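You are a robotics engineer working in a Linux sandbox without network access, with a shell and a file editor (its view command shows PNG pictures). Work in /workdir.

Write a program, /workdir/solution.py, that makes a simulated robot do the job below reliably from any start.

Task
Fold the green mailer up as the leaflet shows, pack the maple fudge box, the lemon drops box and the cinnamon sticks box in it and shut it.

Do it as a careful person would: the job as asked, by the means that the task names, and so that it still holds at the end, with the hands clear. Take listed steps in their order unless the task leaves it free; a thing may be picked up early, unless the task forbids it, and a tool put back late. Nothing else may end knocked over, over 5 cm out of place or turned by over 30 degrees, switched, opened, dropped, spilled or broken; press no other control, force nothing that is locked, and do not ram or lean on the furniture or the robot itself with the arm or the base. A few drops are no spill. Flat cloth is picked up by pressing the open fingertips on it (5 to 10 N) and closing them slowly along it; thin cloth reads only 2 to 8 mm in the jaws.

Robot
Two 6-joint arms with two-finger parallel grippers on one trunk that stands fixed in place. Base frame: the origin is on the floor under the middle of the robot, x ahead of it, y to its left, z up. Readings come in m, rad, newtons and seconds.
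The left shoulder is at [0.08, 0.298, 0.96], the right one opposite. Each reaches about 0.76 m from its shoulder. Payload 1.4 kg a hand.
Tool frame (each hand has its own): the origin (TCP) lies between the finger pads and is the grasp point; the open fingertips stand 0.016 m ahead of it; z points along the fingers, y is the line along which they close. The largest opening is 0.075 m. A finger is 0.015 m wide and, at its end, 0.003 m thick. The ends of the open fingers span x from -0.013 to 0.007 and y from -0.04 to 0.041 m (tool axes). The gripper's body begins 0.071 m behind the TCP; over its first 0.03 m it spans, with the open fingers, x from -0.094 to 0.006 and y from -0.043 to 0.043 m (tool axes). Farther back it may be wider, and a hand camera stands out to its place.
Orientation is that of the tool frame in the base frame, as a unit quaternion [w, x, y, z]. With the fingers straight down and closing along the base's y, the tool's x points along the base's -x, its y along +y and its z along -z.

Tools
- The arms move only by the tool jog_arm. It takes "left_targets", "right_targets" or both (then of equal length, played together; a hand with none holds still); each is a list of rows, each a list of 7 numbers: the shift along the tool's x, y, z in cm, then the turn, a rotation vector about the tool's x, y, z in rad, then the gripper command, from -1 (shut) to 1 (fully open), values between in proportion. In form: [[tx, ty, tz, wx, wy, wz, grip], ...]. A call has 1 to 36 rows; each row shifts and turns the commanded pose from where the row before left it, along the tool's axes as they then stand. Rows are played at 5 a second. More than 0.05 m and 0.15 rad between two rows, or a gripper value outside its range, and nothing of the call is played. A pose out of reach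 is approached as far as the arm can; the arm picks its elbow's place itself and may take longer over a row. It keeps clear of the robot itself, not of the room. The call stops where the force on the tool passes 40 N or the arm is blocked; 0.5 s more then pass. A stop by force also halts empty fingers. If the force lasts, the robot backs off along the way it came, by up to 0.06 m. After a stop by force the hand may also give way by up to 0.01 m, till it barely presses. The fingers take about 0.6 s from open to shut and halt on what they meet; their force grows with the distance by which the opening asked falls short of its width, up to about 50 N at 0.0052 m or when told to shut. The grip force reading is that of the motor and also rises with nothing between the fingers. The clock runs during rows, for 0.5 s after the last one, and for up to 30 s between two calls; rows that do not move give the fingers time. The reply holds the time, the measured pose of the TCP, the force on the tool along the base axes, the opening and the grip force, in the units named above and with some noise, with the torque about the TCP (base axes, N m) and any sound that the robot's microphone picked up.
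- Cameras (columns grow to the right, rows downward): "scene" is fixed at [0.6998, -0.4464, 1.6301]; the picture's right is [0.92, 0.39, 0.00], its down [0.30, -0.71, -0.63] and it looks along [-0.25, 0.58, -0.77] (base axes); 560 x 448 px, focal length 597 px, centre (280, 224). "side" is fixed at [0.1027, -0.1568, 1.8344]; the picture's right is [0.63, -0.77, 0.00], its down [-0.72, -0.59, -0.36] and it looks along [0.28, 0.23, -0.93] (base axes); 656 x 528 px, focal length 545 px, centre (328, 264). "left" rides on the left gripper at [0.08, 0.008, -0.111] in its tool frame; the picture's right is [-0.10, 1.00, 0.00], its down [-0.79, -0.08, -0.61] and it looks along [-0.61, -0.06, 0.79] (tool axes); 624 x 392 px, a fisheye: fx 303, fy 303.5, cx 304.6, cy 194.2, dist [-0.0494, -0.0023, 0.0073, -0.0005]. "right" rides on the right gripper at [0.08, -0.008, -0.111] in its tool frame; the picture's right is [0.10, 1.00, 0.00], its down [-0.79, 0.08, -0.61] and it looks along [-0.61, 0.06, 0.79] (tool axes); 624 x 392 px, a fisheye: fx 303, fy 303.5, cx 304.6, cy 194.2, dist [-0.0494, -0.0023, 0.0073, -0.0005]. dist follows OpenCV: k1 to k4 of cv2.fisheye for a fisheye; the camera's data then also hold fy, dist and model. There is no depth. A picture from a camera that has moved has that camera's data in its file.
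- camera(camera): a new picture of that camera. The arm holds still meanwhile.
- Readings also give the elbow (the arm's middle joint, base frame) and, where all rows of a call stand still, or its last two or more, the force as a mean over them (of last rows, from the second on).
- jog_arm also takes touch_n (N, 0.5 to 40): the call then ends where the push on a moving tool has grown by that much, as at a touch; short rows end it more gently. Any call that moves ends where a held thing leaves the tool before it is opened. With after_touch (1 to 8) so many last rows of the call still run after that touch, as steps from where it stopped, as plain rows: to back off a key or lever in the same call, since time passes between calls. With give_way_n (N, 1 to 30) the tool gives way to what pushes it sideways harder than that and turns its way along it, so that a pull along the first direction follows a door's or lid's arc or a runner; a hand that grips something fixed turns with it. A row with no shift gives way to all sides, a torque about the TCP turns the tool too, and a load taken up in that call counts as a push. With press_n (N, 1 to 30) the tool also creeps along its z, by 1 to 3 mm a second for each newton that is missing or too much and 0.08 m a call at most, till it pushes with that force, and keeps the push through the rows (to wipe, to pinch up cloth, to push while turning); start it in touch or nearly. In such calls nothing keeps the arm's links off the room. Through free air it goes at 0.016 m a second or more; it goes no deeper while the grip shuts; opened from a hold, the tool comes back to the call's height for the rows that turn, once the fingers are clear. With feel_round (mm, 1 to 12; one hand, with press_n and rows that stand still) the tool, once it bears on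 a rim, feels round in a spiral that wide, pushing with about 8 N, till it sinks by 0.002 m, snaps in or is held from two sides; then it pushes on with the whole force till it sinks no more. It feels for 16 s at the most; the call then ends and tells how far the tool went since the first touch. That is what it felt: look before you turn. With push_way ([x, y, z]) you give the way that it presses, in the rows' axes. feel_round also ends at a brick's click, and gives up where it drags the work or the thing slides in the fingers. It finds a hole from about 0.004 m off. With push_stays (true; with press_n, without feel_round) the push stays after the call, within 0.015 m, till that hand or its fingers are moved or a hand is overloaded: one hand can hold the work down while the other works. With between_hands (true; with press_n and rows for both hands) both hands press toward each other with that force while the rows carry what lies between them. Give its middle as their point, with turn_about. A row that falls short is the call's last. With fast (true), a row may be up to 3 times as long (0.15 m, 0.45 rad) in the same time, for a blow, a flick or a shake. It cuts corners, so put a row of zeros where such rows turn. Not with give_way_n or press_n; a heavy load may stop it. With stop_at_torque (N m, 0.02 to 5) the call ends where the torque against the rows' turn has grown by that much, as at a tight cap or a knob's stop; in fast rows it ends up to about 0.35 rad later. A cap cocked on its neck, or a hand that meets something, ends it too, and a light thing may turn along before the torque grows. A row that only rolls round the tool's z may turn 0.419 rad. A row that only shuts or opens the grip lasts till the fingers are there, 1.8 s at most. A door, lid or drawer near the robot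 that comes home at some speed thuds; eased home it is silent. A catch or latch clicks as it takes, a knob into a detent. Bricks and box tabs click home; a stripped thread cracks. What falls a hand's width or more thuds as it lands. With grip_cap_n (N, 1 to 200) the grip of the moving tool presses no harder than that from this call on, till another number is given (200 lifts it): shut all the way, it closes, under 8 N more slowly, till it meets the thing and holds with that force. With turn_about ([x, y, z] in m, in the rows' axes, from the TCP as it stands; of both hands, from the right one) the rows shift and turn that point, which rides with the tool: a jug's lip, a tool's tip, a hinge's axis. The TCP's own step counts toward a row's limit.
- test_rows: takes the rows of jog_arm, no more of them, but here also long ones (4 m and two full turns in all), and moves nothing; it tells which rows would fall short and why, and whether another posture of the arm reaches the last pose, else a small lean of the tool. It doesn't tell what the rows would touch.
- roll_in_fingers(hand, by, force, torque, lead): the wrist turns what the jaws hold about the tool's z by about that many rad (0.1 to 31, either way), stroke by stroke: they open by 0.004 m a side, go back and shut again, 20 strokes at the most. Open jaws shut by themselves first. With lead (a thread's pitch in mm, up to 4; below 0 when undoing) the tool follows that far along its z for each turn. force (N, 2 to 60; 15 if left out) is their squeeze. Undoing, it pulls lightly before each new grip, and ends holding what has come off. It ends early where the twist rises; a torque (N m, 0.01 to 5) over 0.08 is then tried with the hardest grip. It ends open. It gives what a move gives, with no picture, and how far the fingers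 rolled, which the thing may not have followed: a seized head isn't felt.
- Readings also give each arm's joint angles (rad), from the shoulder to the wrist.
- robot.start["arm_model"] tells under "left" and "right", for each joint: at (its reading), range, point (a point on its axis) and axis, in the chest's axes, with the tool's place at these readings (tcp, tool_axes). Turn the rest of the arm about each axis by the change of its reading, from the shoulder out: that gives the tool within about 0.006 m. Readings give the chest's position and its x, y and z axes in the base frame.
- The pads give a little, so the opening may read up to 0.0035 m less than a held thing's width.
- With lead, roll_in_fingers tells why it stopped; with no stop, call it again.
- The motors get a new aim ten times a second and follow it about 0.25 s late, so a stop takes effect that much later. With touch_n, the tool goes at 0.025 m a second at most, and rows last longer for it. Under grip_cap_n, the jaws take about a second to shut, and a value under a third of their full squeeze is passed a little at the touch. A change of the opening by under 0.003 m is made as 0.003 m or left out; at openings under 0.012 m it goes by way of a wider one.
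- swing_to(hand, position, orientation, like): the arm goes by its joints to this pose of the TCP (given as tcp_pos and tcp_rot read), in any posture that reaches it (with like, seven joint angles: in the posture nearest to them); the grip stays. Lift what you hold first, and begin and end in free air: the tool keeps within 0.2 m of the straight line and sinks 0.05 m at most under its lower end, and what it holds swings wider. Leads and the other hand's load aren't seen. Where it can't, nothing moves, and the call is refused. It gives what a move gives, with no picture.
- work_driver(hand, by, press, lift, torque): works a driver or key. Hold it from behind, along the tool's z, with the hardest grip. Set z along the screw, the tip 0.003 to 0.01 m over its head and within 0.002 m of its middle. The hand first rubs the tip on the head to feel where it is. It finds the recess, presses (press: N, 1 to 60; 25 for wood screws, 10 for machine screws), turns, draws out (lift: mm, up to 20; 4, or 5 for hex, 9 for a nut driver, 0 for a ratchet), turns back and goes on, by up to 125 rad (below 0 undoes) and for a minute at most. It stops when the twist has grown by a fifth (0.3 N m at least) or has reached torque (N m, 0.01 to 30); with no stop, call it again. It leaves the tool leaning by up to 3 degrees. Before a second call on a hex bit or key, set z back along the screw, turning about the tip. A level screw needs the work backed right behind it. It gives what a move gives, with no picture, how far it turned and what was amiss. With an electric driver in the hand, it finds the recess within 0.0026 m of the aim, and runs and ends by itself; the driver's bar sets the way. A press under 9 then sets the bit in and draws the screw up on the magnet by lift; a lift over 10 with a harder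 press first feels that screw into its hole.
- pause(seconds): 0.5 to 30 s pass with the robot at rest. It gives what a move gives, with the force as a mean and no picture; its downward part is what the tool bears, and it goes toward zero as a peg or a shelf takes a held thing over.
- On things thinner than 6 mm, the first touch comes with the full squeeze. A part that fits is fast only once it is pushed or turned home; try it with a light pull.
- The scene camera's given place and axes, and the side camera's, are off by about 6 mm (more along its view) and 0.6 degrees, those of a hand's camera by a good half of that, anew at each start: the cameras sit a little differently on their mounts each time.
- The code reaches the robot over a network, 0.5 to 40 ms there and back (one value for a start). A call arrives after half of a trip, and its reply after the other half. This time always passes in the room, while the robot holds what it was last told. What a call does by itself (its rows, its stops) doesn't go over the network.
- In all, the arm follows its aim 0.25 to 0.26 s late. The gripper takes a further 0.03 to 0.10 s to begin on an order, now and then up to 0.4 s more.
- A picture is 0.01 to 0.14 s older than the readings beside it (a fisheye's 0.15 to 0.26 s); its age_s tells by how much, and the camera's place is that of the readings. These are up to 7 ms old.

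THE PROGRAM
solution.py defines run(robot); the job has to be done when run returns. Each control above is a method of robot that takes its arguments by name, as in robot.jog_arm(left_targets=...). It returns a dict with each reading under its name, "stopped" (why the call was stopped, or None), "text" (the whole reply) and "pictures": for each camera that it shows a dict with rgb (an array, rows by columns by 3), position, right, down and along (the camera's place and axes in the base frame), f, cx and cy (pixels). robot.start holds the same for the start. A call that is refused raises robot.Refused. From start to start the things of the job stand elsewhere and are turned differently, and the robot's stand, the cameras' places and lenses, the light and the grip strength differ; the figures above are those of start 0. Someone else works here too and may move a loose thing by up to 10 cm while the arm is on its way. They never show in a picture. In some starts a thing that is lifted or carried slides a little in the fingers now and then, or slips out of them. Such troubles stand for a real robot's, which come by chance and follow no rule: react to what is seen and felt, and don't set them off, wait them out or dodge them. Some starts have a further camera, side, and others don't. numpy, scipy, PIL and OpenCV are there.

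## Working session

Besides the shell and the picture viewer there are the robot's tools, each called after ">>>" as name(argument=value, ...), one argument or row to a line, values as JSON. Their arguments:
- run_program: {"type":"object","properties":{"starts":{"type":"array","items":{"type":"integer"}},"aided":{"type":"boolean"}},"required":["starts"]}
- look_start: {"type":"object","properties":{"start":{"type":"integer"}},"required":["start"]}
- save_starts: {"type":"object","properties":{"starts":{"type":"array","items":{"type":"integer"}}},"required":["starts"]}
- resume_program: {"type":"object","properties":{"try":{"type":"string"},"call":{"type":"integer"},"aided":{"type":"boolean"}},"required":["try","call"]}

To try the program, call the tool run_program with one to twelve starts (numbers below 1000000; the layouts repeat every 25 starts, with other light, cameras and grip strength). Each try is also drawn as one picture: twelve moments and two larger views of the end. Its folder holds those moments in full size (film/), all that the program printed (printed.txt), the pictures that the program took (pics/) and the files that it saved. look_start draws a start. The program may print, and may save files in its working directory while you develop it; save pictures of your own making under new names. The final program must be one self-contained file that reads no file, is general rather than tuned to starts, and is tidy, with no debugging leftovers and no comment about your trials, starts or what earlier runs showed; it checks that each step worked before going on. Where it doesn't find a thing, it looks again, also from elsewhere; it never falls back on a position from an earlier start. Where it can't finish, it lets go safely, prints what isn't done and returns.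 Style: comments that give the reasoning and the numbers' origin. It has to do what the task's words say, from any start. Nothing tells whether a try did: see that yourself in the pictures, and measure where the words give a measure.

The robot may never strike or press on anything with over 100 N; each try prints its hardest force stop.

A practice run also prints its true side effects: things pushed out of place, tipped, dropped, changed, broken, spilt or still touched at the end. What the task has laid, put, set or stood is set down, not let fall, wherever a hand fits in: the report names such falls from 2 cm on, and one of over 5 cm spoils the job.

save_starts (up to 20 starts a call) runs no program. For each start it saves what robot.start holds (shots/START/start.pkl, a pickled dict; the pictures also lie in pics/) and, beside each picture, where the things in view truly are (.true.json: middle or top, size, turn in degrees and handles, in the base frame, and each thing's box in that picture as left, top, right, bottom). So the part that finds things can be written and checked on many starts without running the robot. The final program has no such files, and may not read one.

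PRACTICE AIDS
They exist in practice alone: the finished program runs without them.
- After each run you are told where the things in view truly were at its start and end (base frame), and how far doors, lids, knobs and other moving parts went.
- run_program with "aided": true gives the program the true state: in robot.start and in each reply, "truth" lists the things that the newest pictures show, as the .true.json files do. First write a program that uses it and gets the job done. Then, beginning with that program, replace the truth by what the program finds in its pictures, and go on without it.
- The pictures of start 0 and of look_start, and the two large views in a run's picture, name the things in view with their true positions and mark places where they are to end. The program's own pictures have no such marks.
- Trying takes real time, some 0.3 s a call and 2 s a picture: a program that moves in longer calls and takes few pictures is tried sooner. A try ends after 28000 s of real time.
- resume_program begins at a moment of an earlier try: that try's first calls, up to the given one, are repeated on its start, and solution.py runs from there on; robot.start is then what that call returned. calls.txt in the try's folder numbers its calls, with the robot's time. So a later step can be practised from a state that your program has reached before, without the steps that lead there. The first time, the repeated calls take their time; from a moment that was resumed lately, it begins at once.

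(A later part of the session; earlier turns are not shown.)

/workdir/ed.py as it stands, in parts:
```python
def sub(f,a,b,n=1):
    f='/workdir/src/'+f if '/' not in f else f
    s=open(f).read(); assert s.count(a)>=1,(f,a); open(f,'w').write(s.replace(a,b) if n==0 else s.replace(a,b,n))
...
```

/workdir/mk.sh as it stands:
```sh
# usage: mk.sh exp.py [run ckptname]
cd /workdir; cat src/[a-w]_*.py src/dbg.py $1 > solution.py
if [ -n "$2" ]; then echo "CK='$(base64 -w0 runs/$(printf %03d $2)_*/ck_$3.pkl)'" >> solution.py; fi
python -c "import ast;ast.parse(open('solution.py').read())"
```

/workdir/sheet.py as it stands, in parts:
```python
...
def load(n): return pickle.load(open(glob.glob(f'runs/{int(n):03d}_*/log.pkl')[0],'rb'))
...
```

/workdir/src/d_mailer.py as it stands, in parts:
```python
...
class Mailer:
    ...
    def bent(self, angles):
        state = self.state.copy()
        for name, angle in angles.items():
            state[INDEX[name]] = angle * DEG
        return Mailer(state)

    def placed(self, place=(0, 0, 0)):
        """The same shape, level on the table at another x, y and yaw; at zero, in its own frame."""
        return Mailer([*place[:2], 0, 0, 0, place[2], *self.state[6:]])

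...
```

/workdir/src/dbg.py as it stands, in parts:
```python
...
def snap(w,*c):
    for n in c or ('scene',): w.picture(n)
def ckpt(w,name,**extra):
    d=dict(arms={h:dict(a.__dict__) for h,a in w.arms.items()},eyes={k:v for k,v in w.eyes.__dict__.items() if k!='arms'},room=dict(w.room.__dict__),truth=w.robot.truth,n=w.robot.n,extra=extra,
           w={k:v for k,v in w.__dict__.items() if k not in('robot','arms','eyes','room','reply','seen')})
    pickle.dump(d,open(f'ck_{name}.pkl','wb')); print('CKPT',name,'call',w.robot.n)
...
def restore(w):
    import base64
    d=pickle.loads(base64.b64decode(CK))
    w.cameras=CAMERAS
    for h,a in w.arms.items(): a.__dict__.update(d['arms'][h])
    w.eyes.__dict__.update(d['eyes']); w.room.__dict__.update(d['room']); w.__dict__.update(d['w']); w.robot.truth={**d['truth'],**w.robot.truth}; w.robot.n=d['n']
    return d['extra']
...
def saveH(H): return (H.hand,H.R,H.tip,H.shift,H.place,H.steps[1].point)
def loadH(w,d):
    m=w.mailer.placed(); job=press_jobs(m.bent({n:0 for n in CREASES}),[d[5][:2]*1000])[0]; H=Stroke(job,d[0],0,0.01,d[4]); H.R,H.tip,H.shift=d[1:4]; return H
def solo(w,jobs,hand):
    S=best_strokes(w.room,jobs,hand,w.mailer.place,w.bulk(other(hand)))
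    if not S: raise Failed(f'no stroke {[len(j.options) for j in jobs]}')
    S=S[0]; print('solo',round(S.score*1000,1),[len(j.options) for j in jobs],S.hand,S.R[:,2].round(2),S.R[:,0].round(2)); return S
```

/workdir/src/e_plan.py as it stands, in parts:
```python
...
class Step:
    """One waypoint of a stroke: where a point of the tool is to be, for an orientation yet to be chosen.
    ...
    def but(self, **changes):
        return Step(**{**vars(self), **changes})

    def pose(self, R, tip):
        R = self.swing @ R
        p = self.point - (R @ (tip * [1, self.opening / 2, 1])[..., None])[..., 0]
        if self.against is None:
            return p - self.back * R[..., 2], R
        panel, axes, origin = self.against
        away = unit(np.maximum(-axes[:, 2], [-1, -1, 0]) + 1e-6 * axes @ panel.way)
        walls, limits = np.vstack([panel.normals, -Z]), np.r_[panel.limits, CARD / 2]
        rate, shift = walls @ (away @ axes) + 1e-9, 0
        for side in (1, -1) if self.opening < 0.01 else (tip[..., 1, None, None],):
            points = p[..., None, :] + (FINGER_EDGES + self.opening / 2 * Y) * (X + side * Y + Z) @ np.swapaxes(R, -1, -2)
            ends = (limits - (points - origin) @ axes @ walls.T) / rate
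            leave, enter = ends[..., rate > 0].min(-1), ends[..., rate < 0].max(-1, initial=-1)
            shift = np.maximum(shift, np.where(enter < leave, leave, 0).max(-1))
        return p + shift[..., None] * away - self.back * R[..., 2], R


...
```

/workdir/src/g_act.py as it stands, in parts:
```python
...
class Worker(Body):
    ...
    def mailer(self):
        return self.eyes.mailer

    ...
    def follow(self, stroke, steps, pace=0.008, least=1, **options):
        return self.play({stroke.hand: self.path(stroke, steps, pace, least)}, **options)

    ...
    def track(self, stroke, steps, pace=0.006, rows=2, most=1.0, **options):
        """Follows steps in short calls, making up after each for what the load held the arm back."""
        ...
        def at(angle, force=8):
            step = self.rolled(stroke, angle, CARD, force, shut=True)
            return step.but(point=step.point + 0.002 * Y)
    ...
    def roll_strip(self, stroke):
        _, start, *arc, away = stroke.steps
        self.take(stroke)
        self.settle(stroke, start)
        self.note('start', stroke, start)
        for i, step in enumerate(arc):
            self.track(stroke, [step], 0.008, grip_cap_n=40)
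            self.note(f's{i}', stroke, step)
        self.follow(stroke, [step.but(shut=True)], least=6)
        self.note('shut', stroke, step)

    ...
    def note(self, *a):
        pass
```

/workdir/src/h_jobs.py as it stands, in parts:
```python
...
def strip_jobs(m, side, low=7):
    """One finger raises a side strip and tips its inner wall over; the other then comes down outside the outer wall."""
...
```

```bash
cd /workdir && cat src/h_jobs.py src/dbg.py
```

```text
# ------------------------------------------------------- the folding strokes
# A crease keeps two thirds of what it was bent beyond 16 degrees, once it has been held
# there for a few seconds. So a wall that is to stand upright is folded nearly flat.
def kept(peak):
    return 0.665 * (peak - 16)


def peak_for(rest):
    return rest / 0.665 + 16


SHUT_TIP = TIP * Z
PINCH_ROLL = 50


def from_upright(options):
    return np.arccos(np.clip(-options[:, 2, 2], -1, 1)) / DEG


def finger_tips(options, way):
    """Tool points on the tip of that finger which lies in a given direction."""
    return np.sign(options[:, :, 1] @ way)[:, None] * Y + TIP * Z


def lowest_corner(options):
    return 0.005 * np.clip(-20 * options[:, 2, :1], -1, 1) * X


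def pinch_jobs(m, name, spots, touch, roll=PINCH_ROLL):
    """One fingertip stands on a crease, the other takes the panel's edge; the hand then rolls about the crease."""
    way, hinge = m.way(name), m.hinge(name)
    options = turn(-hinge * 2.3 * DEG) @ family(way, (-8, 0, 8), [0])    # the outer tip is lower by the card's thickness
    tips = finger_tips(options, -way) + lowest_corner(options)
    jobs = []
    for x, y in spots:
        anchor = m.at(x, y, 3)
        rolled = [Step(anchor, 0.068, m.bent({name: a}), touch, swing=turn(hinge * a * DEG), force=-Z) for a in (0, roll / 2, roll)]
        away = Step(anchor + 0.03 * Z - 0.02 * way, FULL_OPEN, m.bent({name: kept(roll)}), swing=rolled[-1].swing)
        jobs.append(Job([Step(anchor + 0.025 * Z, FULL_OPEN, m), *rolled, away], options, tips, 0.0003 * np.abs(options[:, :, 2] @ hinge) / DEG))
    return jobs


LEVEL_TIPS = np.concatenate([family(turn(a * DEG * Z) @ X, range(-40, 41, 10), [0]) for a in range(0, 180, 15)])


def press_jobs(m, spots, opening=0.07):
    """Both fingertips press a flat part of the card on the table."""
    flat = [name for name in PANELS if m.face(name)[2] > 0.99 and m.on(name, *1000 * PANELS[name].middle)[2] < TABLE + 0.008]
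    tips = SHUT_TIP + lowest_corner(LEVEL_TIPS)
    return [Job([Step(m.at(x, y, 30), opening, m), Step(m.at(x, y, 3), opening, m, (*flat, 'table'), force=-Z)],
                LEVEL_TIPS, tips, 0.00005 * from_upright(LEVEL_TIPS) + 0.004 * (opening == 0)) for x, y in spots]


def hold_jobs(m, s):
    """The far end of a side strip is out of the other hand's way."""
    return press_jobs(m.bent({'inner L': 0, 'inner R': 0, 'top L': 0, 'top R': 0}), [(s * 200, 0), (s * 190, 15)])


def pushing(m, name, x, y, opening=0.0, touch=(), **more):
    """The fingertip on a panel's outer face, but never in the table."""
    point = np.maximum(m.on(name, x, y, -1.5), [-9, -9, TABLE + 0.006])
    return Step(point, opening, m, (name, 'table', *touch), (PANELS[name], *m.frames[name]), **more)


def gripping(m, name, x, y, opening=CARD, **more):
    """The jaws on both faces of a panel; the options are given as on the flat blank."""
    return Step(m.on(name, x, y), opening, m, (name,), swing=m.frames[name][0], shut=opening == CARD, **more)


def back_jobs(m, peak):
    """The lid covers the back wall from behind, so a wing serves as the handle that swings both over."""
    jobs, now = [], m.angle('back')
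    for (side, s), (first, last) in itertools.product(SIDES.items(), ((20, -12), (35, -20))):
        wing = 'wing ' + side

        def at(a, bend, opening=CARD, **more):
            return gripping(m.bent({'back': a, 'lid': np.interp(a, [now, 60], [m.angle('lid'), -20]), wing: bend}), wing, s * 130, 193, opening, **more)
        start, end = at(now, first, 0.07).but(mailer=m), gripping(m.bent({'back': kept(peak)}), wing, s * 130, 193, 0.07)
        arc = [at(a, np.interp(a, [50, 120], [first, last])) for a in np.linspace(now, peak, 9)]
        steps = [start.but(back=0.05, touch=()), start, *arc, at((peak + kept(peak)) / 2, last / 2), end.but(opening=CARD, shut=True), end, end.but(back=0.05)]
        options = np.array([tool_axes(turn(s * a * DEG * Z) @ (-s * X), way * Z) for a in range(-10, 51, 10) for way in (1, -1)])
        jobs.append(Job(steps, options, 0 * Z, 0.0001 * (first - 20)))
    return jobs


def lid_jobs(m, peak, slope=92):
    """From above, the grip on a wing can bear down hard enough to fold the back wall nearly flat."""
    jobs, now, rest = [], m.angle('back'), kept(peak)
    for side, s in SIDES.items():
        wing = 'wing ' + side

        def at(a, opening=CARD, force=0):
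            return gripping(m.bent({'back': a, 'lid': slope - a, wing: 0}), wing, s * 104, 210, opening, force=-force * unit([s * 0.15, 0, 1]))
        start = at(now, 0.07).but(point=m.on(wing, s * 104, 210), mailer=m)
        arc = [at(a, force=np.interp(a, [95, peak], [0, 12])) for a in np.linspace(now, peak, 8)]
        after = m.bent({'back': rest, 'lid': -kept(peak - slope)})
        end = at(rest, 0.07).but(point=at(rest).point + 0.012 * Y, mailer=after)
        steps = [start.but(back=0.04, touch=()), start, start.but(opening=CARD, shut=True), *arc, at((peak + rest) / 2, force=6), at(rest), end,
                 end.but(point=end.point + s * 0.03 * X, back=0.03, touch=())]
        options = np.array([tool_axes(turn(s * a * DEG * Z) @ (-s * X), way * Z) for a in range(55, 81, 5) for way in (1, -1)])
        jobs.append(Job(steps, options, 0 * Z, 0.01 * np.abs(options[:, 0, 2])))
    return jobs


def hand_axes(along, camera, s=1):
    """An orientation given for the mailer's right side by the way of the fingers and of the camera; s = -1 mirrors it."""
    along, camera = np.array([along, camera]) * [s, 1, 1]
    return tool_axes(along, np.cross(along, camera))


LEANS = np.array([turn(np.array(v) * 9 * DEG) for v in itertools.product((0, -1, 1), repeat=3)])


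def push_job(m, name, peak, keys, spare=16, opening=0.0, touch=()):
    """A fingertip pushes a panel over from its outer face and lets it come back.

    Keys give, for some angles of the panel, the spot on it and the hand's orientation."""
    now, rest = m.angle(name), kept(peak)
    angles, xs, ys, axes = zip(*keys)
    orientation = Slerp(angles, Rotation.from_matrix(axes))

    def at(a):
        return pushing(m.bent({name: a}), name, np.interp(a, angles, xs), np.interp(a, angles, ys), opening, touch,
                       swing=orientation(np.clip(a, angles[0], angles[-1])).as_matrix())
    start, end = at(now - spare).but(mailer=m, touch=touch), at(rest - spare).but(mailer=m.bent({name: rest}), touch=touch)
    arc = [at(a) for a in np.linspace(now, peak, 2 + int((peak - now) / 20))]
    steps = [start.but(back=0.045), start, *arc, at((peak + rest) / 2), at(rest), end, end.but(back=0.045)]
    tip = SHUT_TIP - np.sign(axes[0][:, 1] @ m.face(name)) * Y
    return Job(steps, LEANS, tip, 0.008 * Rotation.from_matrix(LEANS).magnitude(), tip_first=arc[-1:])


def front_jobs(m, peak):
    return [push_job(m, 'front', peak, [(a, s * 68, -112, hand_axes([-0.12, 0.1, -0.98], X, s)) for a in (0, 180)]) for s in SIDES.values()]


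def ear_jobs(m, name, peak):
    """At first an ear is pushed low down: a higher push tips its wall in, and the ear then jams on the flat strip."""
    s, touch = SIDES[name[-1]], ('floor', 'table', 'outer ' + name[-1])
    if name.startswith('front'):
        keys = [(-50, 85, [-0.3, 0, -0.95]), (-10, 67, [-0.45, 0.3, -0.84]), (60, 67, [-0.55, 0.3, -0.78]), (110, 88, [-0.62, 0.1, -0.78]),
                (150, 88, [-0.65, -0.13, -0.75])]
        return [push_job(m, name, peak, [(a, s * 133, -y, hand_axes(along, s * X, s)) for a, y, along in keys], 20, 0.0, touch)]
    # the wing hangs over a back ear: one finger of the open hand reaches in under it
    keys = [(-50, 85, [-0.54, -0.11, -0.83], [-0.72, -0.42, 0.53]), (-10, 67, [-0.38, -0.15, -0.91], [-0.88, -0.22, 0.4]),
            (60, 67, [-0.38, -0.1, -0.92], [-0.88, -0.22, 0.4]), (110, 88, [-0.32, 0.3, -0.9], [-0.8, -0.58, 0.1]),
            (150, 88, [-0.26, 0.59, -0.77], [-0.65, -0.69, -0.31])]
    return [push_job(m, name, peak, [(a, s * 133, y, hand_axes(along, camera, s)) for a, y, along, camera in keys], 20, 0.05, touch)]


def nudge_jobs(m, wall):
    """Brings a wall back against the stop that its ears make, from wherever friction has left it."""
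    if wall == 'front':
        name, spot, axes = wall, (-60, -112), hand_axes([0.05, 0.1, -1], X)
        states = [{wall: a} for a in (m.angle(wall) - 14, 88, 99)]
    else:
        name, spot, axes = 'wing L', (-130, 185), hand_axes([0.3, 0.1, -0.95], [0.6, -0.8, 0.1])
        states = [{wall: a, 'lid': m.angle('lid') + b} for a, b in ((m.angle(wall) - 8, -5), (88, 4), (91, 22))]
    start, *arc = (pushing(m.bent(state), name, *spot, swing=axes) for state in states)
    start = start.but(mailer=m, touch=())
    return [Job([start.but(back=0.04), start, *arc, start, start.but(back=0.04)], LEANS, SHUT_TIP, 0.008 * Rotation.from_matrix(LEANS).magnitude())]


def strip_jobs(m, side, low=7):
    """One finger raises a side strip and tips its inner wall over; the other then comes down outside the outer wall."""
    s, (outer, top, inner) = SIDES[side], (f'{part} {side}' for part in ('outer', 'top', 'inner'))
    ears, strip = {f'{wall} ear {side}': 90 for wall in ('front', 'back')}, (outer, top, inner)
    now, jobs = m.angle(inner) + m.angle(top), []
    options = family(X, range(-30, 31, 10), [0])
    tips = finger_tips(options, -s * X)
    for y, tilt in itertools.product((-15, 0, 15), (0, 12)):
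        arc = []
        for a, b, r, opening, lean in ((12, 40, 222, 0, 42), (28, 44, 219, 0, 38), (55, 46, 212, 0.035, 28), (80, 48, 206, FULL_OPEN, 12), (91, 52, 204, FULL_OPEN, tilt / 2),
                                       (91, 75, 203, FULL_OPEN, 0), (91, 100, 204, FULL_OPEN, 0), (90, 125, 208, FULL_OPEN, 0), (90, 138, 214, 0.042, 0),
                                       (90, 158, 219, 0.028, 0), (90, 180, 221, 0.0097, 0)):
            bent = m.bent({**ears, outer: a, top: b / 2, inner: b / 2})
            arc.append(pushing(bent, inner, s * r, y, opening, (*strip, *ears), swing=turn(s * Y * max(lean, tilt) * DEG)))
        # the fingertip slides along the table until the finger's side has lifted the inner wall's edge
        wedge = [Step(m.at(s * x, y, z), 0, m.bent({inner: b, top: 0}), ('table', inner), None, arc[0].swing, force=-push * Z)
                 for x, z, b, push in ((260, 3, now, 0), (256, 0, now, 2), (234, 0, max(now, 25), 2), (222, 14, 40, 0), (214, 32, 55, 0))]
        steps = [Step(wedge[0].point + 0.04 * Z, 0, m, swing=arc[0].swing), *wedge, *arc,
                 Step(arc[-1].point + [-s * 0.01, 0, 0.065], 0.03, arc[-1].mailer)]
        jobs.append(Job(steps, options, tips, 0.00005 * from_upright(options) + 0.002 * (tilt > 0)))
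    return jobs

import pickle
np.set_printoptions(precision=3, suppress=True, linewidth=200, formatter={'float':lambda v:f'{v:.4g}' if abs(v)>1e-4 else '0'})
LOG=[]; PREV={}
class Spy:
    def __init__(s,robot): s.robot=robot; s.start=robot.start; s.Refused=robot.Refused; s.last=robot.start; s.truth={}; s.note(robot.start); s.n=0
    def note(s,r):
        for t in r.get('truth') or []: s.truth[t['name']]=t
    def __getattr__(s,k):
        f=getattr(s.robot,k)
        def g(**kw):
            r=f(**kw); s.note(r); s.n+=1
            if 'left_tcp_pos' in r: s.last={a:b for a,b in r.items() if a not in('pictures','truth','text')}
            LOG.append(dict(call=k,n=s.n,kw=kw if k=='camera' else None,r=s.last,truth=dict(s.truth),fresh=[t['name'] for t in r.get('truth') or []],pic=r['pictures'][kw['camera']] if k=='camera' else None,text=r.get('text','')[-300:] if k!='camera' else ''))
            return r
        return g
    def ang(s): return {k[13:]:t['now'] for k,t in s.truth.items() if 'now' in t and abs(t['now'])>0.3}
    def frame(s):
        m=s.truth['green mailer']; return np.array([*m['centre'][:2],0.75]),turn([0,0,m['yaw']*DEG])
def savelog(): pickle.dump(LOG,open('log.pkl','wb'))
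def tname(n):
    s={'L':'left ','R':'right '}.get(n[-1],''); n=n[:-2] if s else n
    return 'green mailer '+s+{'front':'front wall','back':'back wall','tuck':'tuck flap','wing':'lid wing','outer':'outer wall','top':'wall top','inner':'inner wall'}.get(n,n)
def true_mailer(tr,fresh=None):
    m=tr['green mailer']; st=np.zeros(6+len(CREASES)); st[:2]=m['centre'][:2]; st[5]=m['yaw']*DEG
    for n in CREASES:
        if tname(n) in tr: st[INDEX[n]]=tr[tname(n)]['now']*DEG
    if fresh:
        ax=turn(st[5]*Z); get=lambda n,k:np.array(tr[tname(n)][k]); has=lambda n:tname(n) in fresh
        def el(n,sg):
            a=ax.T@get(n,'axis')*(-SIDES[n[-1]]); a=a*sg; return np.arctan2(a[2],a[1]*sg)
        for wall,sg in(('back',1),('front',-1)):
            for sd in 'LR':
                if not has(wall) and has(f'{wall} ear {sd}'): st[INDEX[wall]]=el(f'{wall} ear {sd}',sg)
        if not(has('back') or has('back ear L') or has('back ear R')) and has('lid'):
            a=ax.T@(get('lid','pivot')-[*st[:2],TABLE+.0015]); st[INDEX['back']]=np.arctan2(a[2],a[1]-.0566)
        for sd in 'LR':
            if not has('lid') and has('wing '+sd): st[INDEX['lid']]=(el('wing '+sd,1)+1)%(2*np.pi)-1-st[INDEX['back']]
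        for n in ('front','back','lid'):
            if not has(n): tr[tname(n)]={**tr.get(tname(n),{}),'now':round(st[INDEX[n]]/DEG,1)}
        M=Mailer(st); A=[];B=[]
        for n in CREASES:
            if tname(n) in fresh:
                P=PANELS[n]; R,t=M.frames[n]; v=t+R@(P.crease+P.axis*dot(P.middle-P.crease,P.axis))
                if n[:-2] in('outer','top','inner') or n in('front','back','lid','tuck'): A.append(v[:2]-st[:2]); B.append(np.array(tr[tname(n)]['pivot'][:2])-st[:2])
        if A:
            A=np.array(A);B=np.array(B); st[5]+=np.sum(A[:,0]*B[:,1]-A[:,1]*B[:,0])/(np.sum(A*A)+0.004)
    return Mailer(st)
def tm(robot): return true_mailer(robot.truth,LOG[-1]['fresh'] if LOG else [t['name'] for t in robot.start.get('truth') or []])
def angs(robot):
    t=tm(robot); fr=LOG[-1]['fresh'] if LOG else []; ab=lambda n:n.replace('front ear ','fe').replace('back ear ','be').replace(' ','')
    ch=[n for n in CREASES if abs(t.angle(n)-PREV.get(n,0))>1.5]; PREV.update({n:t.angle(n) for n in ch})
    return ' '.join(f"{ab(n)}{'=' if tname(n) in fr else '~'}{t.angle(n):.0f}" for n in ch)+(f" TILT{robot.truth['green mailer']['tilt']}" if robot.truth['green mailer']['tilt']>1 else '')
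def cmp(w,tag=''):
    t=tm(w.robot); m=w.mailer; fr=LOG[-1]['fresh']
    print(tag,'n',w.robot.n,'pose err',((m.state[:2]-t.state[:2])*1000).round(1),round((m.yaw-t.yaw)/DEG,1),{n:(round(t.angle(n),1),round(m.angle(n),1)) for n in CREASES if tname(n) in fr and abs(m.angle(n)-t.angle(n))>1.5})
def sync(w,pose=True):
    t=tm(w.robot)
    w.eyes.expect({n:t.angle(n) for n in CREASES},0.5)
    if pose:
        for k,s in ((0,0.0007),(1,0.0007),(5,0.003)): w.eyes.reset(k,t.state[k],s)
def loc(w,p): m=w.mailer; return (m.axes.T@(p-m.origin)*1000).round(1)
def calib(w):
    sync(w); aid_room(w)
    for h in HANDS: w.park(h)
    w.look('scene','side')
    for h in HANDS:
        m=w.mailer
        w.view_from(h,m.at(0,60,0),[0.2,0.23],lambda s:0.015*(1+s[:,2]),aim=-0.1)
        v=w.views([h]); ok=w.eyes.fit_fingers(v[0]); st,sp,e,f=w.eyes.fit(v); w.eyes.accept(st,sp); print(h,ok,e.sum(),f.sum(),w.eyes.left)
        for x,y in ((-110,-60),(110,-60)):
            w.view_from(h,m.at(x,y,0),[0.2,0.25]); e,f=w.look(h); print(h,e.sum(),f.sum(),w.eyes.left,w.arms[h].error*1000)
        w.park(h)
    cmp(w)
def _note(w,tag,stroke,step):
    A=w.arms[stroke.hand]; ax=turn(stroke.place[2]*Z); t=tm(w.robot); m=w.mailer
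    print(f'{w.robot.n} {tag}: off',(-ax.T@w.miss(stroke,step)*1000).round(0),*(['rot',ro.round(0)] if np.abs(ro:=ax.T@turn_of(A.pose()[1]@stroke.pose(step)[1].T)/DEG).max()>2.5 else []),*(['w',round(A.width*1000,1)] if A.width>0.0005 else []),'F',(ax.T@A.load).round(0),*(['Ft',ft.round(0)] if np.abs(ft:=ax.T@np.linalg.solve(jacobian(stroke.hand,A.q_read).T,A.trim*STIFFNESS)[:3]).max()>2.5 else []),angs(w.robot),*(['moved',mv.round(0)] if np.abs(mv:=np.r_[loc(w,t.origin)[:2],(t.yaw-m.yaw)/DEG]).max()>1.5 else []),w.reply.get('sound') or w.reply.get('sounds') or '')
Worker.note=_note
def aid_room(w):
    l=w.robot.truth['lemon drops box']; o=np.array([*l['centre'][:2],TABLE]); R=turn(l['yaw']*DEG*Z); r=w.room
    r.blocks['board']=(o,R,np.array([-.078,-.133,0]),np.array([.078,.133,.034]))
    r.blocks['leaflet']=(o+R@[0,.28,0],R@turn(-28*DEG*X),np.array([-.66,0,0]),np.array([.02,.1,.34]))
    r.edge=(o+R@[0,-.19,0],R@Y)
def pick(w,jobs,holds=None,hands=HANDS):
    s,a,b=best_pair(w.room,jobs,holds,w.mailer.place,hands)
    print('pick',round(s*1000,1),[len(j.options) for j in jobs],*[(x.hand,x.R[:,2].round(2),x.R[:,0].round(2),(x.steps[1].point*1000).round(0)[:2]) for x in (a,b) if x])
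    if a is None: raise Failed('no stroke')
    return a,b
def trace(w,S,steps,pace=0.008,tag='s',**k):
    for i,s in enumerate(steps):
        w.follow(S,[s],pace,**k); w.note(f'{tag}{i}',S,s)
def snap(w,*c):
    for n in c or ('scene',): w.picture(n)
def ckpt(w,name,**extra):
    d=dict(arms={h:dict(a.__dict__) for h,a in w.arms.items()},eyes={k:v for k,v in w.eyes.__dict__.items() if k!='arms'},room=dict(w.room.__dict__),truth=w.robot.truth,n=w.robot.n,extra=extra,
           w={k:v for k,v in w.__dict__.items() if k not in('robot','arms','eyes','room','reply','seen')})
    pickle.dump(d,open(f'ck_{name}.pkl','wb')); print('CKPT',name,'call',w.robot.n)
CK=None
def restore(w):
    import base64
    d=pickle.loads(base64.b64decode(CK))
    w.cameras=CAMERAS
    for h,a in w.arms.items(): a.__dict__.update(d['arms'][h])
    w.eyes.__dict__.update(d['eyes']); w.room.__dict__.update(d['room']); w.__dict__.update(d['w']); w.robot.truth={**d['truth'],**w.robot.truth}; w.robot.n=d['n']
    return d['extra']
def run(robot):
    robot=Spy(robot); w=Worker(robot)
    try: main(w)
    except Failed as e: print('FAILED',e)
    finally: savelog()
def held(w,H,S):
    if H is not None: w.let_go(H)
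    w.park(S[1].hand); w.park(S[0].hand); w.hold(S[1]); w.note('hold',S[1],S[1].steps[1]); sync(w); return S
def saveH(H): return (H.hand,H.R,H.tip,H.shift,H.place,H.steps[1].point)
def loadH(w,d):
    m=w.mailer.placed(); job=press_jobs(m.bent({n:0 for n in CREASES}),[d[5][:2]*1000])[0]; H=Stroke(job,d[0],0,0.01,d[4]); H.R,H.tip,H.shift=d[1:4]; return H
def solo(w,jobs,hand):
    S=best_strokes(w.room,jobs,hand,w.mailer.place,w.bulk(other(hand)))
    if not S: raise Failed(f'no stroke {[len(j.options) for j in jobs]}')
    S=S[0]; print('solo',round(S.score*1000,1),[len(j.options) for j in jobs],S.hand,S.R[:,2].round(2),S.R[:,0].round(2)); return S
```

```bash
cd /workdir && for i in 24 25 26 27; do echo "--- e$i"; cat src/e$i.py; done; cat lib.py feas.py ed.py sheet.py
```

```text
--- e24
BT=('back ear L','back ear R','wing L','wing R','outer L','outer R','table','back')
def held(w,H,S):
    if H is not None: w.let_go(H)
    w.park(S[1].hand); w.park(S[0].hand); w.hold(S[1]); w.note('hold',S[1],S[1].steps[1]); sync(w); return S
def main(w):
    ex=restore(w)
    job=pinch_jobs(Mailer(np.zeros(6+len(CREASES))),'front',[(-45,-57)],('front','floor','table'))[0]
    S=Stroke(job,'left',0,0.01,None); S.hand,S.R,S.tip,S.shift,_=ex['S']; S.place=w.mailer.place
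    w.carry(S,np.linspace(S.place,[0.355,0.225,-90*DEG],14)); sync(w); print(w.mailer.place,angs(w.robot))
    for sd,s in SIDES.items():
        m=w.mailer.placed(); S,_=pick(w,pinch_jobs(m,'inner '+sd,[(s*170.5,0)],('inner '+sd,'top '+sd,'outer '+sd,'table'))); w.pinch(S); sync(w)
    m=w.mailer.placed(); S,_=pick(w,pinch_jobs(m,'back',[(-108,55),(108,55)],BT)); w.pinch(S); sync(w); ckpt(w,'pinched'); m=w.mailer.placed()
    S,H=held(w,None,pick(w,back_jobs(m,128),hold_jobs(m,-1))); w.swing(S); sync(w); w.let_go(H); sync(w); ckpt(w,'swung'); m=w.mailer.placed()
    S,H=held(w,None,pick(w,lid_jobs(m,156),hold_jobs(m,1))); w.swing(S,2.5); sync(w); snap(w); m=w.mailer.placed()
    S,_=pick(w,front_jobs(m,154)[:1],None,['left']); w.push(S,2.5); sync(w); w.let_go(H); sync(w); snap(w); ckpt(w,'walls')
--- e25
def held(w,H,S):
    if H is not None: w.let_go(H)
    w.park(S[1].hand); w.park(S[0].hand); w.hold(S[1]); w.note('hold',S[1],S[1].steps[1]); sync(w); return S
def main(w):
    ex=restore(w); m=w.mailer.placed()
    S,H=held(w,None,pick(w,lid_jobs(m,154),hold_jobs(m,1))); w.swing(S,2.5); sync(w); snap(w); m=w.mailer.placed()
    S,_=pick(w,front_jobs(m,155)[:1],None,['left']); w.push(S,2.5); sync(w); snap(w); ckpt(w,'walls',H=(H.R,H.tip,H.shift,H.place,H.steps[1].point))
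    for wall in('back','front'):
        m=w.mailer.placed(); J=ear_jobs(m,wall+' ear L',145); print([len(j.options) for j in J])
        S=best_strokes(w.room,J,'left',m.place*0+w.mailer.place,w.bulk('right'))[0]; w.push(S); sync(w); snap(w)
    w.let_go(H); sync(w); ckpt(w,'earsL')
--- e26
def main(w):
    ex=restore(w); H=loadH(w,('right',*ex['H']))
    for wall in('back','front'):
        w.push(solo(w,ear_jobs(w.mailer.placed(),wall+' ear L',152),'left')); sync(w); snap(w)
    ckpt(w,'earsL',H=saveH(H))
    S=solo(w,strip_jobs(w.mailer.placed(),'L'),'left'); w.roll_strip(S); snap(w,'scene','left'); ckpt(w,'shutL',H=saveH(H))
--- e27
def main(w):
    ex=restore(w); H=loadH(w,ex['H'])
    S=solo(w,strip_jobs(w.mailer.placed(),'L'),'left'); print(S.steps[1].point); w.roll_strip(S); snap(w,'scene','left'); ckpt(w,'shutL',H=saveH(H))
    st=S.steps[-2]; w.follow(S,[st.but(opening=0.03)],least=4); w.follow(S,[st.but(opening=0.03,point=st.point+0.01*X),S.steps[-1]]); w.note('off',S,S.steps[-1]); snap(w,'scene','left')
import glob as _g
for _f in sorted(_g.glob('/workdir/src/[a-w]_*.py'))+['/workdir/src/dbg.py']: exec(compile(open(_f).read(),_f,'exec'))
from tt import truth,start
from sheet import load,sheet
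def overlay(view,M,k=2):
    im=cv2.resize(view.data['rgb'],None,fx=k,fy=k,interpolation=cv2.INTER_CUBIC); e=Edges(view,M)
    for u,f in zip(e.pixels,e.free): cv2.circle(im,(int((u[0]+.5)*k),int((u[1]+.5)*k)),1,(255,0,255) if f else (255,255,0),-1)
    return im
_JI=Job.__init__
def _ji(self,steps,options,tips,*a,**k):
    self.all=(options,np.broadcast_to(tips,(len(options),3))); _JI(self,steps,options,tips,*a,**k)
Job.__init__=_ji
def why(job,n=3):
    O,T=job.all; S=np.array([hand_room(*s.pose(O,T),s.opening,s.mailer,s.touch) for s in job.steps]); print('best per step',(S.max(1)*1000).round(0))
    for k in np.argsort(-S.min(0))[:n]:
        print(' z',O[k][:,2].round(2),'x',O[k][:,0].round(2),(S[:,k]*1000).round(0))
        s=job.steps[S[:,k].argmin()]; p,R=s.pose(O[k],T[k]); c=p+HAND_BALLS[:,:3]@R.T; f=finger_points(p,R,s.opening)
        out={}
        for nme in PANELS:
            a=(s.mailer.gap(c,[nme])-HAND_BALLS[:,3]); b=min(s.mailer.gap(f,[nme]).min(),finger_gap((s.mailer.rims([nme])-p)@R,s.opening).min())
            if a.min()<0.008: out[nme+' ball%d'%a.argmin()]=round(a.min()*1000)
            if b<0.004: out[nme]=round(b*1000)
        print('   ',out,'table',round((f[:,2].min()-TABLE)*1000),round(((c[:,2]-HAND_BALLS[:,3]).min()-TABLE)*1000))
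def reach(job,r,hand,P,n=2,rest=None):
    "per step: joint room (rad) and clearance (mm) of the best options"
    Q=np.array([inverse(hand,*to_room(P,p,R)) for p,R in job.poses]); J=joint_room(Q)
    C=np.array([r.clearance(hand,q,s.opening,rest,s.mailer,P) for q,s in zip(Q,job.steps)])
    for k in np.argsort(-C.min(0))[:n]:
        i=C[:,k].argmin(); print(hand,'z',job.options[k][:,2].round(2),'x',job.options[k][:,0].round(2),(C[:,k]*1000).round(0),'q',Q[i,k].round(2))
from lib import *
import sys,time
def room_of(t):
    l=t['lemon drops box']; o=np.array([*l['centre'][:2],TABLE]); R=turn(l['yaw']*DEG*Z); r=Room()
    r.blocks['board']=(o,R,np.array([-.078,-.133,0]),np.array([.078,.133,.034]))
    r.blocks['leaflet']=(o+R@[0,.28,0],R@turn(-28*DEG*X),np.array([-.66,0,0]),np.array([.02,.1,.34]))
    r.edge=(o+R@[0,-.19,0],R@Y); return r
FLAT=Mailer(np.zeros(6+len(CREASES)))
def grid(i,m=FLAT):
    t=truth(i); r=room_of(t); c=t['green mailer']; p0=np.array([*c['centre'][:2],c['yaw']*DEG])
    P=np.array([p0+[x,y,a*DEG] for x in np.arange(-.18,.19,.03) for y in np.arange(-.18,.19,.03) for a in range(-75,76,15)])
    return r,p0,P[(r.fits(m,P)>0)|(np.abs(P-p0).sum(1)<1e-6)]
def cost(P,p0): return np.hypot(*(P-p0)[:,:2].T)+0.15*np.abs((P-p0)[:,2])
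def sc(r,jobs,P,hands=HANDS): return np.max([j.rank(r,h,P).max(1,initial=-1) for j in jobs for h in hands],0)
def sub(f,a,b,n=1):
    f='/workdir/src/'+f if '/' not in f else f
    s=open(f).read(); assert s.count(a)>=1,(f,a); open(f,'w').write(s.replace(a,b) if n==0 else s.replace(a,b,n))
def cut(f,a,b,new):
    "replace from the start of a up to (not including) b; b=None: to the end"
    f='/workdir/src/'+f if '/' not in f else f
    s=open(f).read(); i=s.index(a); j=len(s) if b is None else s.index(b,i+1); open(f,'w').write(s[:i]+new+s[j:])
import pickle,sys,numpy as np,cv2,glob
def load(n): return pickle.load(open(glob.glob(f'runs/{int(n):03d}_*/log.pkl')[0],'rb'))
def sheet(ims,cols,out,w=624,h=392):
    ims=[cv2.resize(i,(w,h),interpolation=cv2.INTER_AREA) if i.shape[:2]!=(h,w) else i for i in ims]
    ims+=[np.zeros_like(ims[0])]*(-len(ims)%cols)
    cv2.imwrite(out,np.vstack([np.hstack(ims[r:r+cols]) for r in range(0,len(ims),cols)])[...,::-1])
if __name__=='__main__':
    L=[l for l in load(sys.argv[1]) if l['pic'] is not None]; print([(k,l['kw']['camera']) for k,l in enumerate(L)])
    idx=list(map(int,sys.argv[2:])) or range(len(L))
    sheet([cv2.putText(L[i]['pic']['rgb'].copy(),f"{i}:{L[i]['n']}",(4,20),0,0.6,(255,255,0),2) for i in idx],3 if len(idx)>4 else 2,'v/s.png')
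```

>>> resume_program(
  try="044_start8",
  call=347,
  aided=true,
)

```text
start 8: the program ran to its end; ended at 548 s after 45 calls; force stops 1, the hardest at 40 N; side effects: gift mailer right inner is still touched; gift mailer left side is still touched; gift mailer left inner is still touched; picture: runs/045_start8/film.png
truly, at the start (base frame, m): green mailer middle [0.401, 0.186, 0.751], turned -44.0 degrees; maple fudge box middle [0.581, -0.098, 0.774], turned -45.0 degrees; green mailer inside top [0.404, 0.189, 0.753], turned -44.0 degrees; lemon drops box middle [0.643, -0.035, 0.774], turned -45.0 degrees; cinnamon sticks box middle [0.706, 0.027, 0.774], turned -45.0 degrees; green mailer left outer wall middle [0.308, 0.275, 0.751], turned to -0.0 degrees (shut 90.0, open 0.0); green mailer left front ear middle [0.255, 0.2, 0.751], turned to -0.0 degrees (shut 90.0, open 0.0); green mailer left wall top middle [0.279, 0.302, 0.751], turned to 0.0 degrees (shut 90.0, open 0.0); green mailer left inner wall middle [0.252, 0.328, 0.751], turned to 0.0 degrees (shut 90.0, open 0.0); green mailer left back ear middle [0.38, 0.331, 0.751], turned to 0.0 degrees (shut 90.0, open 0.0); green mailer front wall middle [0.338, 0.12, 0.751], turned to 0.0 degrees (shut 90.0, open 0.0); green mailer back wall middle [0.465, 0.253, 0.751], turned to -0.0 degrees (shut 90.0, open 0.0); green mailer right front ear middle [0.422, 0.041, 0.751], turned to -0.0 degrees (shut 90.0, open 0.0); green mailer left lid wing middle [0.448, 0.393, 0.751], turned to 0.0 degrees (shut 90.0, open 0.0); green mailer right outer wall middle [0.495, 0.097, 0.751], turned to -0.0 degrees (shut 90.0, open 0.0); green mailer lid middle [0.527, 0.318,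 0.751], turned to -0.0 degrees (shut 90.0, open 0.0)
truly, at the end (base frame, m): green mailer middle [0.343, 0.218, 0.766], turned -92.0 degrees; maple fudge box middle [0.581, -0.098, 0.774], turned -45.0 degrees; green mailer inside top [0.347, 0.218, 0.768], turned -92.0 degrees; lemon drops box middle [0.643, -0.035, 0.774], turned -45.0 degrees; cinnamon sticks box middle [0.706, 0.027, 0.774], turned -45.0 degrees; green mailer left wall top middle [0.346, 0.31, 0.848], turned to 57.9 degrees (shut 90.0, open 0.0); green mailer right inner wall middle [0.334, 0.013, 0.754], turned to 10.7 degrees (shut 90.0, open 0.0); green mailer left inner wall middle [0.345, 0.278, 0.83], turned to 67.6 degrees (shut 90.0, open 0.0); green mailer right wall top middle [0.335, 0.051, 0.752], turned to -1.7 degrees (shut 90.0, open 0.0); green mailer left front ear middle [0.316, 0.306, 0.808], turned to 89.2 degrees (shut 90.0, open 0.0); green mailer left outer wall middle [0.346, 0.312, 0.811], turned to 83.3 degrees (shut 90.0, open 0.0); green mailer left back ear middle [0.379, 0.304, 0.81], turned to 88.8 degrees (shut 90.0, open 0.0); green mailer right outer wall middle [0.337, 0.09, 0.755], turned to 1.3 degrees (shut 90.0, open 0.0); green mailer right back ear middle [0.411, 0.103, 0.789], turned to -39.0 degrees (shut 90.0, open 0.0); green mailer front wall middle [0.287, 0.217, 0.801], turned to 91.0 degrees (shut 90.0, open 0.0); green mailer left lid wing middle [0.437, 0.311, 0.892], turned to 1.3 degrees (shut 90.0, open 0.0)
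truly, parts that move: green mailer left outer wall turns from 90 (shut) to 0 (open) degrees: -0 at the start, -0 to 90.5 on the way, 83.3 at the end; green mailer left front ear turns from 90 (shut) to 0 (open) degrees: -0 at the start, -0 to 94.6 on the way, 89.2 at the end; green mailer left wall top turns from 90 (shut) to 0 (open) degrees: 0 at the start, -0.6 to 99 on the way, 57.9 at the end; green mailer left inner wall turns from 90 (shut) to 0 (open) degrees: 0 at the start, 0 to 110.7 on the way, 67.6 at the end; green mailer left back ear turns from 90 (shut) to 0 (open) degrees: 0 at the start, 0 to 94.1 on the way, 88.8 at the end; green mailer front wall turns from 90 (shut) to 0 (open) degrees: 0 at the start, 0 to 92.4 on the way, 91 at the end; green mailer back wall turns from 90 (shut) to 0 (open) degrees: -0 at the start, -0 to 91.1 on the way, 88.7 at the end; green mailer right front ear turns from 90 (shut) to 0 (open) degrees: -0 at the start, -37 to -0 on the way, -36.9 at the end
solo 0.0 [3, 2, 2, 1, 2, 0] left [0 0.5 -0.87] [0 -0.87 -0.5]
[-0.26 -0.015 0.753]
355 start: off [0 4 1] F [-2 4 0] Ft [3 -8 4] front~92 back~91 lid~-31 feL=87 beL=86 innerL=13 feR=-37 beR=-39 wingR=-5 topR=-5 innerR=5 
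356 s0: off [-2 3 3] F [-6 1 5] Ft [10 -11 4]  
358 s1: off [-23 2 2] rot [1 4 1] F [-11 -1 7] Ft [13 -6 0]  
  lag left 48 [-0.05 -0.02 0.08 0.08 0.01 0.02]
Stopped: stopped in row 2 (left hand): the force on the tool passed its limit a
359 s2: off [-26 4 -7] rot [1 3 1] F [1 -1 0]  moved [-2 0 0] 
362 s3: off [-19 5 -1] rot [2 4 0] F [-9 0 0] Ft [10 0 0] topL=4 innerL=29 
364 s4: off [15 -3 0] rot [-1 -3 0] F [-5 1 -2] Ft [3 -1 1] outerL=11 topL=11 innerL=39 moved [-2 -2 1] 
367 s5: off [-2 -2 -2] F [-6 2 0] Ft [7 -2 1] outerL=17 innerL=41 outerR=4 TILT4 
370 s6: off [2 -2 0] w 34.8 F [-6 2 0] back~89 outerL=58 innerL=36 outerR=0 moved [-1 -2 0] 
372 s7: off [2 0 -2] w 74.8 F [-4 3 1] Ft [3 -3 3] feL=89 beL=89 outerL=87 topL=7 innerL=30 moved [-2 -2 0] 
374 s8: off [-4 3 -1] w 74.5 F [-3 4 2] Ft [3 -6 5] outerL=90 topL=13 innerL=40 moved [-1 -2 0] 
375 s9: off [-4 2 -1] w 74.5 F [-3 0 5] Ft [2 -6 6] topL=26 innerL=48 moved [-1 -2 0] 
377 s10: off [0 1 1] w 74.5 F [-3 0 5] Ft [1 -7 6] topL=47 innerL=46 moved [-1 -2 0] 
379 s11: off [3 3 3] w 74.8 F [-1 -1 6] Ft [4 -7 7] topL=66 moved [-1 -2 0] 
381 s12: off [-3 1 0] w 42.1 F [-2 -2 7] Ft [2 -7 10] outerL=88 topL=84 innerL=48 moved [-1 -2 0] 
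382 s13: off [-5 3 1] w 27.8 F [1 0 7] Ft [4 -9 11] outerL=90 topL=99 innerL=57 moved [-1 -2 0] 
384 s14: off [-19 9 7] rot [2 4 1] w 20.0 F [-15 -3 16] Ft [13 -6 2] feL=94 beL=94 topL=81 innerL=86 moved [8 2 0] 
left hand   row 1 (row 1: the arm would meet the robot's body; short by 0.01 m and 0.052 rad)
386 shut: off [-21 13 9] rot [3 5 2] w 10.5 F [-5 -1 4] feL=90 beL=90 topL=69 innerL=111 moved [12 3 0] 
CKPT shutL call 388
390 off: off [3 2 0] w 29.7 F [-1 0 -4] lid~-33 outerL=83 topL=58 innerL=68 topR=-2 innerR=11 TILT5 moved [-4 -4 1]
```

```bash
cd /workdir && python sheet.py 45 && ls runs/045_start8 runs/045_start8/film
```

```text
[(0, 'left'), (1, 'scene'), (2, 'left'), (3, 'scene'), (4, 'left')]
runs/045_start8:
calls.txt
ck_shutL.pkl
film
film.png
log.pkl
pics
printed.txt
solution.py

runs/045_start8/film:
00_472s.png
01_472s.png
02_497s.png
03_497s.png
04_524s.png
05_524s.png
06_544s.png
07_544s.png
08_548s.png
09_548s.png
10_548s.png
11_548s.png
```

View /workdir/v/s.png

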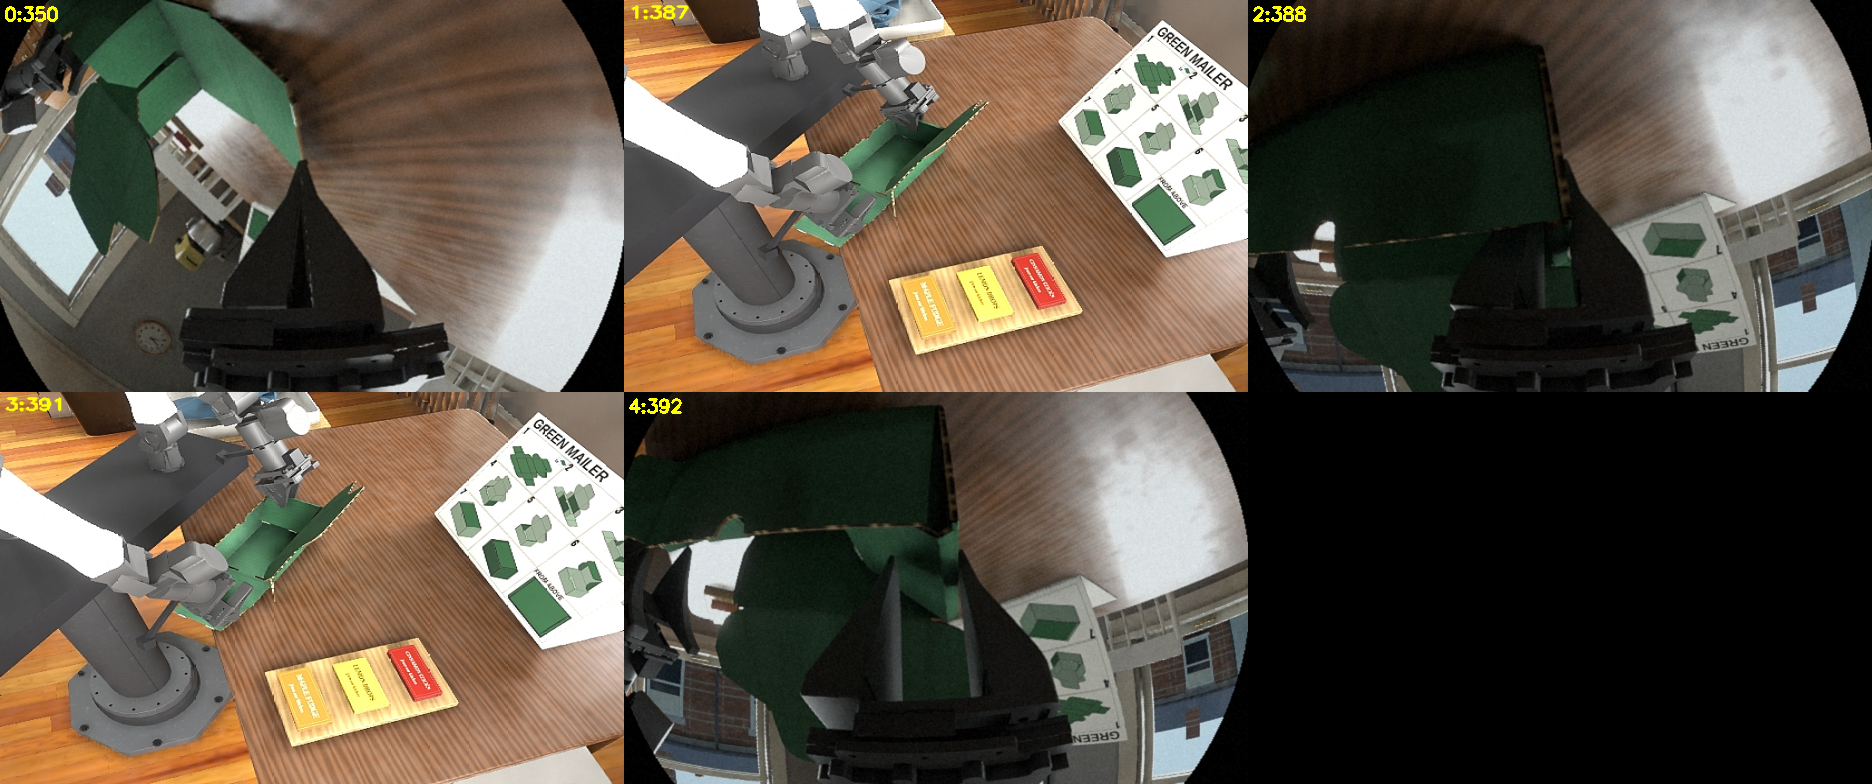

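```bash
cd /workdir
python - <<'E'
from ed import *
sub('e_plan.py',"if self.opening < 0.01 else","if self.opening < 0.005 else")
sub('h_jobs.py',"""        # the fingertip slides along the table until the finger's side has lifted the inner wall's edge
        wedge = [Step(m.at(s * x, y, z), 0, m.bent({inner: b, top: 0}), ('table', inner), None, arc[0].swing, force=-push * Z)
                 for x, z, b, push in ((260, 3, now, 0), (256, 0, now, 2), (234, 0, max(now, 25), 2), (222, 14, 40, 0), (214, 32, 55, 0))]""",
"""        # the fingertip goes in under the inner wall's edge, clear of the table, on which it would jam
        wedge = [Step(m.at(s * x, y, z), 0, m.bent({inner: b, top: 0}), ('table', inner), None, arc[0].swing)
                 for x, z, b in ((256, low, now), (234, low, max(now, 25)), (222, 14, 40), (214, 32, 55))]""")
sub('dbg.py',"w.reply.get('sound') or w.reply.get('sounds') or ''","")
sub('dbg.py',"            if 'left_tcp_pos' in r: s.last","            for a in r:\n                if a not in s.start and a not in s.keys: print('  KEY',s.n,a[:60],str(r[a])[:80]); s.keys.update([a] if 'mean' in a or a in('stopped','text') else [])\n            if 'left_tcp_pos' in r: s.last")
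sub('dbg.py',"s.note(robot.start); s.n=0","s.note(robot.start); s.n=0; s.keys=set()")
from sheet import load
L=load(45); ks=set()
for l in L: ks|=set(l['r'])
print(ks); print(L[-8]['text'])
E
cat > src/e27.py <<'E'
def main(w):
    ex=restore(w); H=loadH(w,ex['H'])
    S=solo(w,strip_jobs(w.mailer.placed(),'L'),'left'); print(S.steps[1].point); w.roll_strip(S); ckpt(w,'shutL',H=saveH(H))
    st=S.steps[-2]
    for dz in (3,6,9,12,15):
        w.track(S,[st.but(shut=True,point=st.point-dz*0.001*Z)]); w.note(f'down{dz}',S,st)
    snap(w,'scene','left')
    w.follow(S,[st.but(opening=0.03)],least=4); w.note('open',S,st); w.follow(S,[st.but(opening=0.03,point=st.point+0.01*X),S.steps[-1]]); w.note('off',S,S.steps[-1]); snap(w,'scene','left')
E
sed -i 's/self.track(stroke, \[step\], 0.008, grip_cap_n=40)/self.track(stroke, [step], 0.008, grip_cap_n=15)/' src/g_act.py; sh mk.sh src/e27.py 44 nudged
```

```text
{'clock', 'chest axes', 'left_grip_force', "left joints allow a turn about the tool's z of", 'right_mean force', 'left_mean force', 'right_tcp_rot', 'right_grip_force', 'stopped in row 2 (left hand)', 'stopped', 'chest position', 'right_tcp_pos', 'right_elbow', 'left_torque', 'left hand out of reach, approached as far as the arm can', 'left_tcp_pos', 'left_tcp_rot', 'left_joint angles', 'right_joint angles', 'right_contact_force', 'stops so far', 'left_contact_force', 'left_grip_width', 'left_elbow', 'right_grip_width', 'right_torque'}
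0.548, 0.0, 2.143, -0.218, 1.257, -0.361]
right_elbow: [0.1741, -0.1911, 1.1851]
left joints allow a turn about the tool's z of: [2.443, -1.92]
chest position: [-0.0003, 0.0001, 0.9599]
chest axes: [[1.0, 0.0, 0.0003], [0.0, 1.0, -0.0001], [-0.0003, 0.0001, 1.0]]
stops so far: 2, the hardest at 40 N
```

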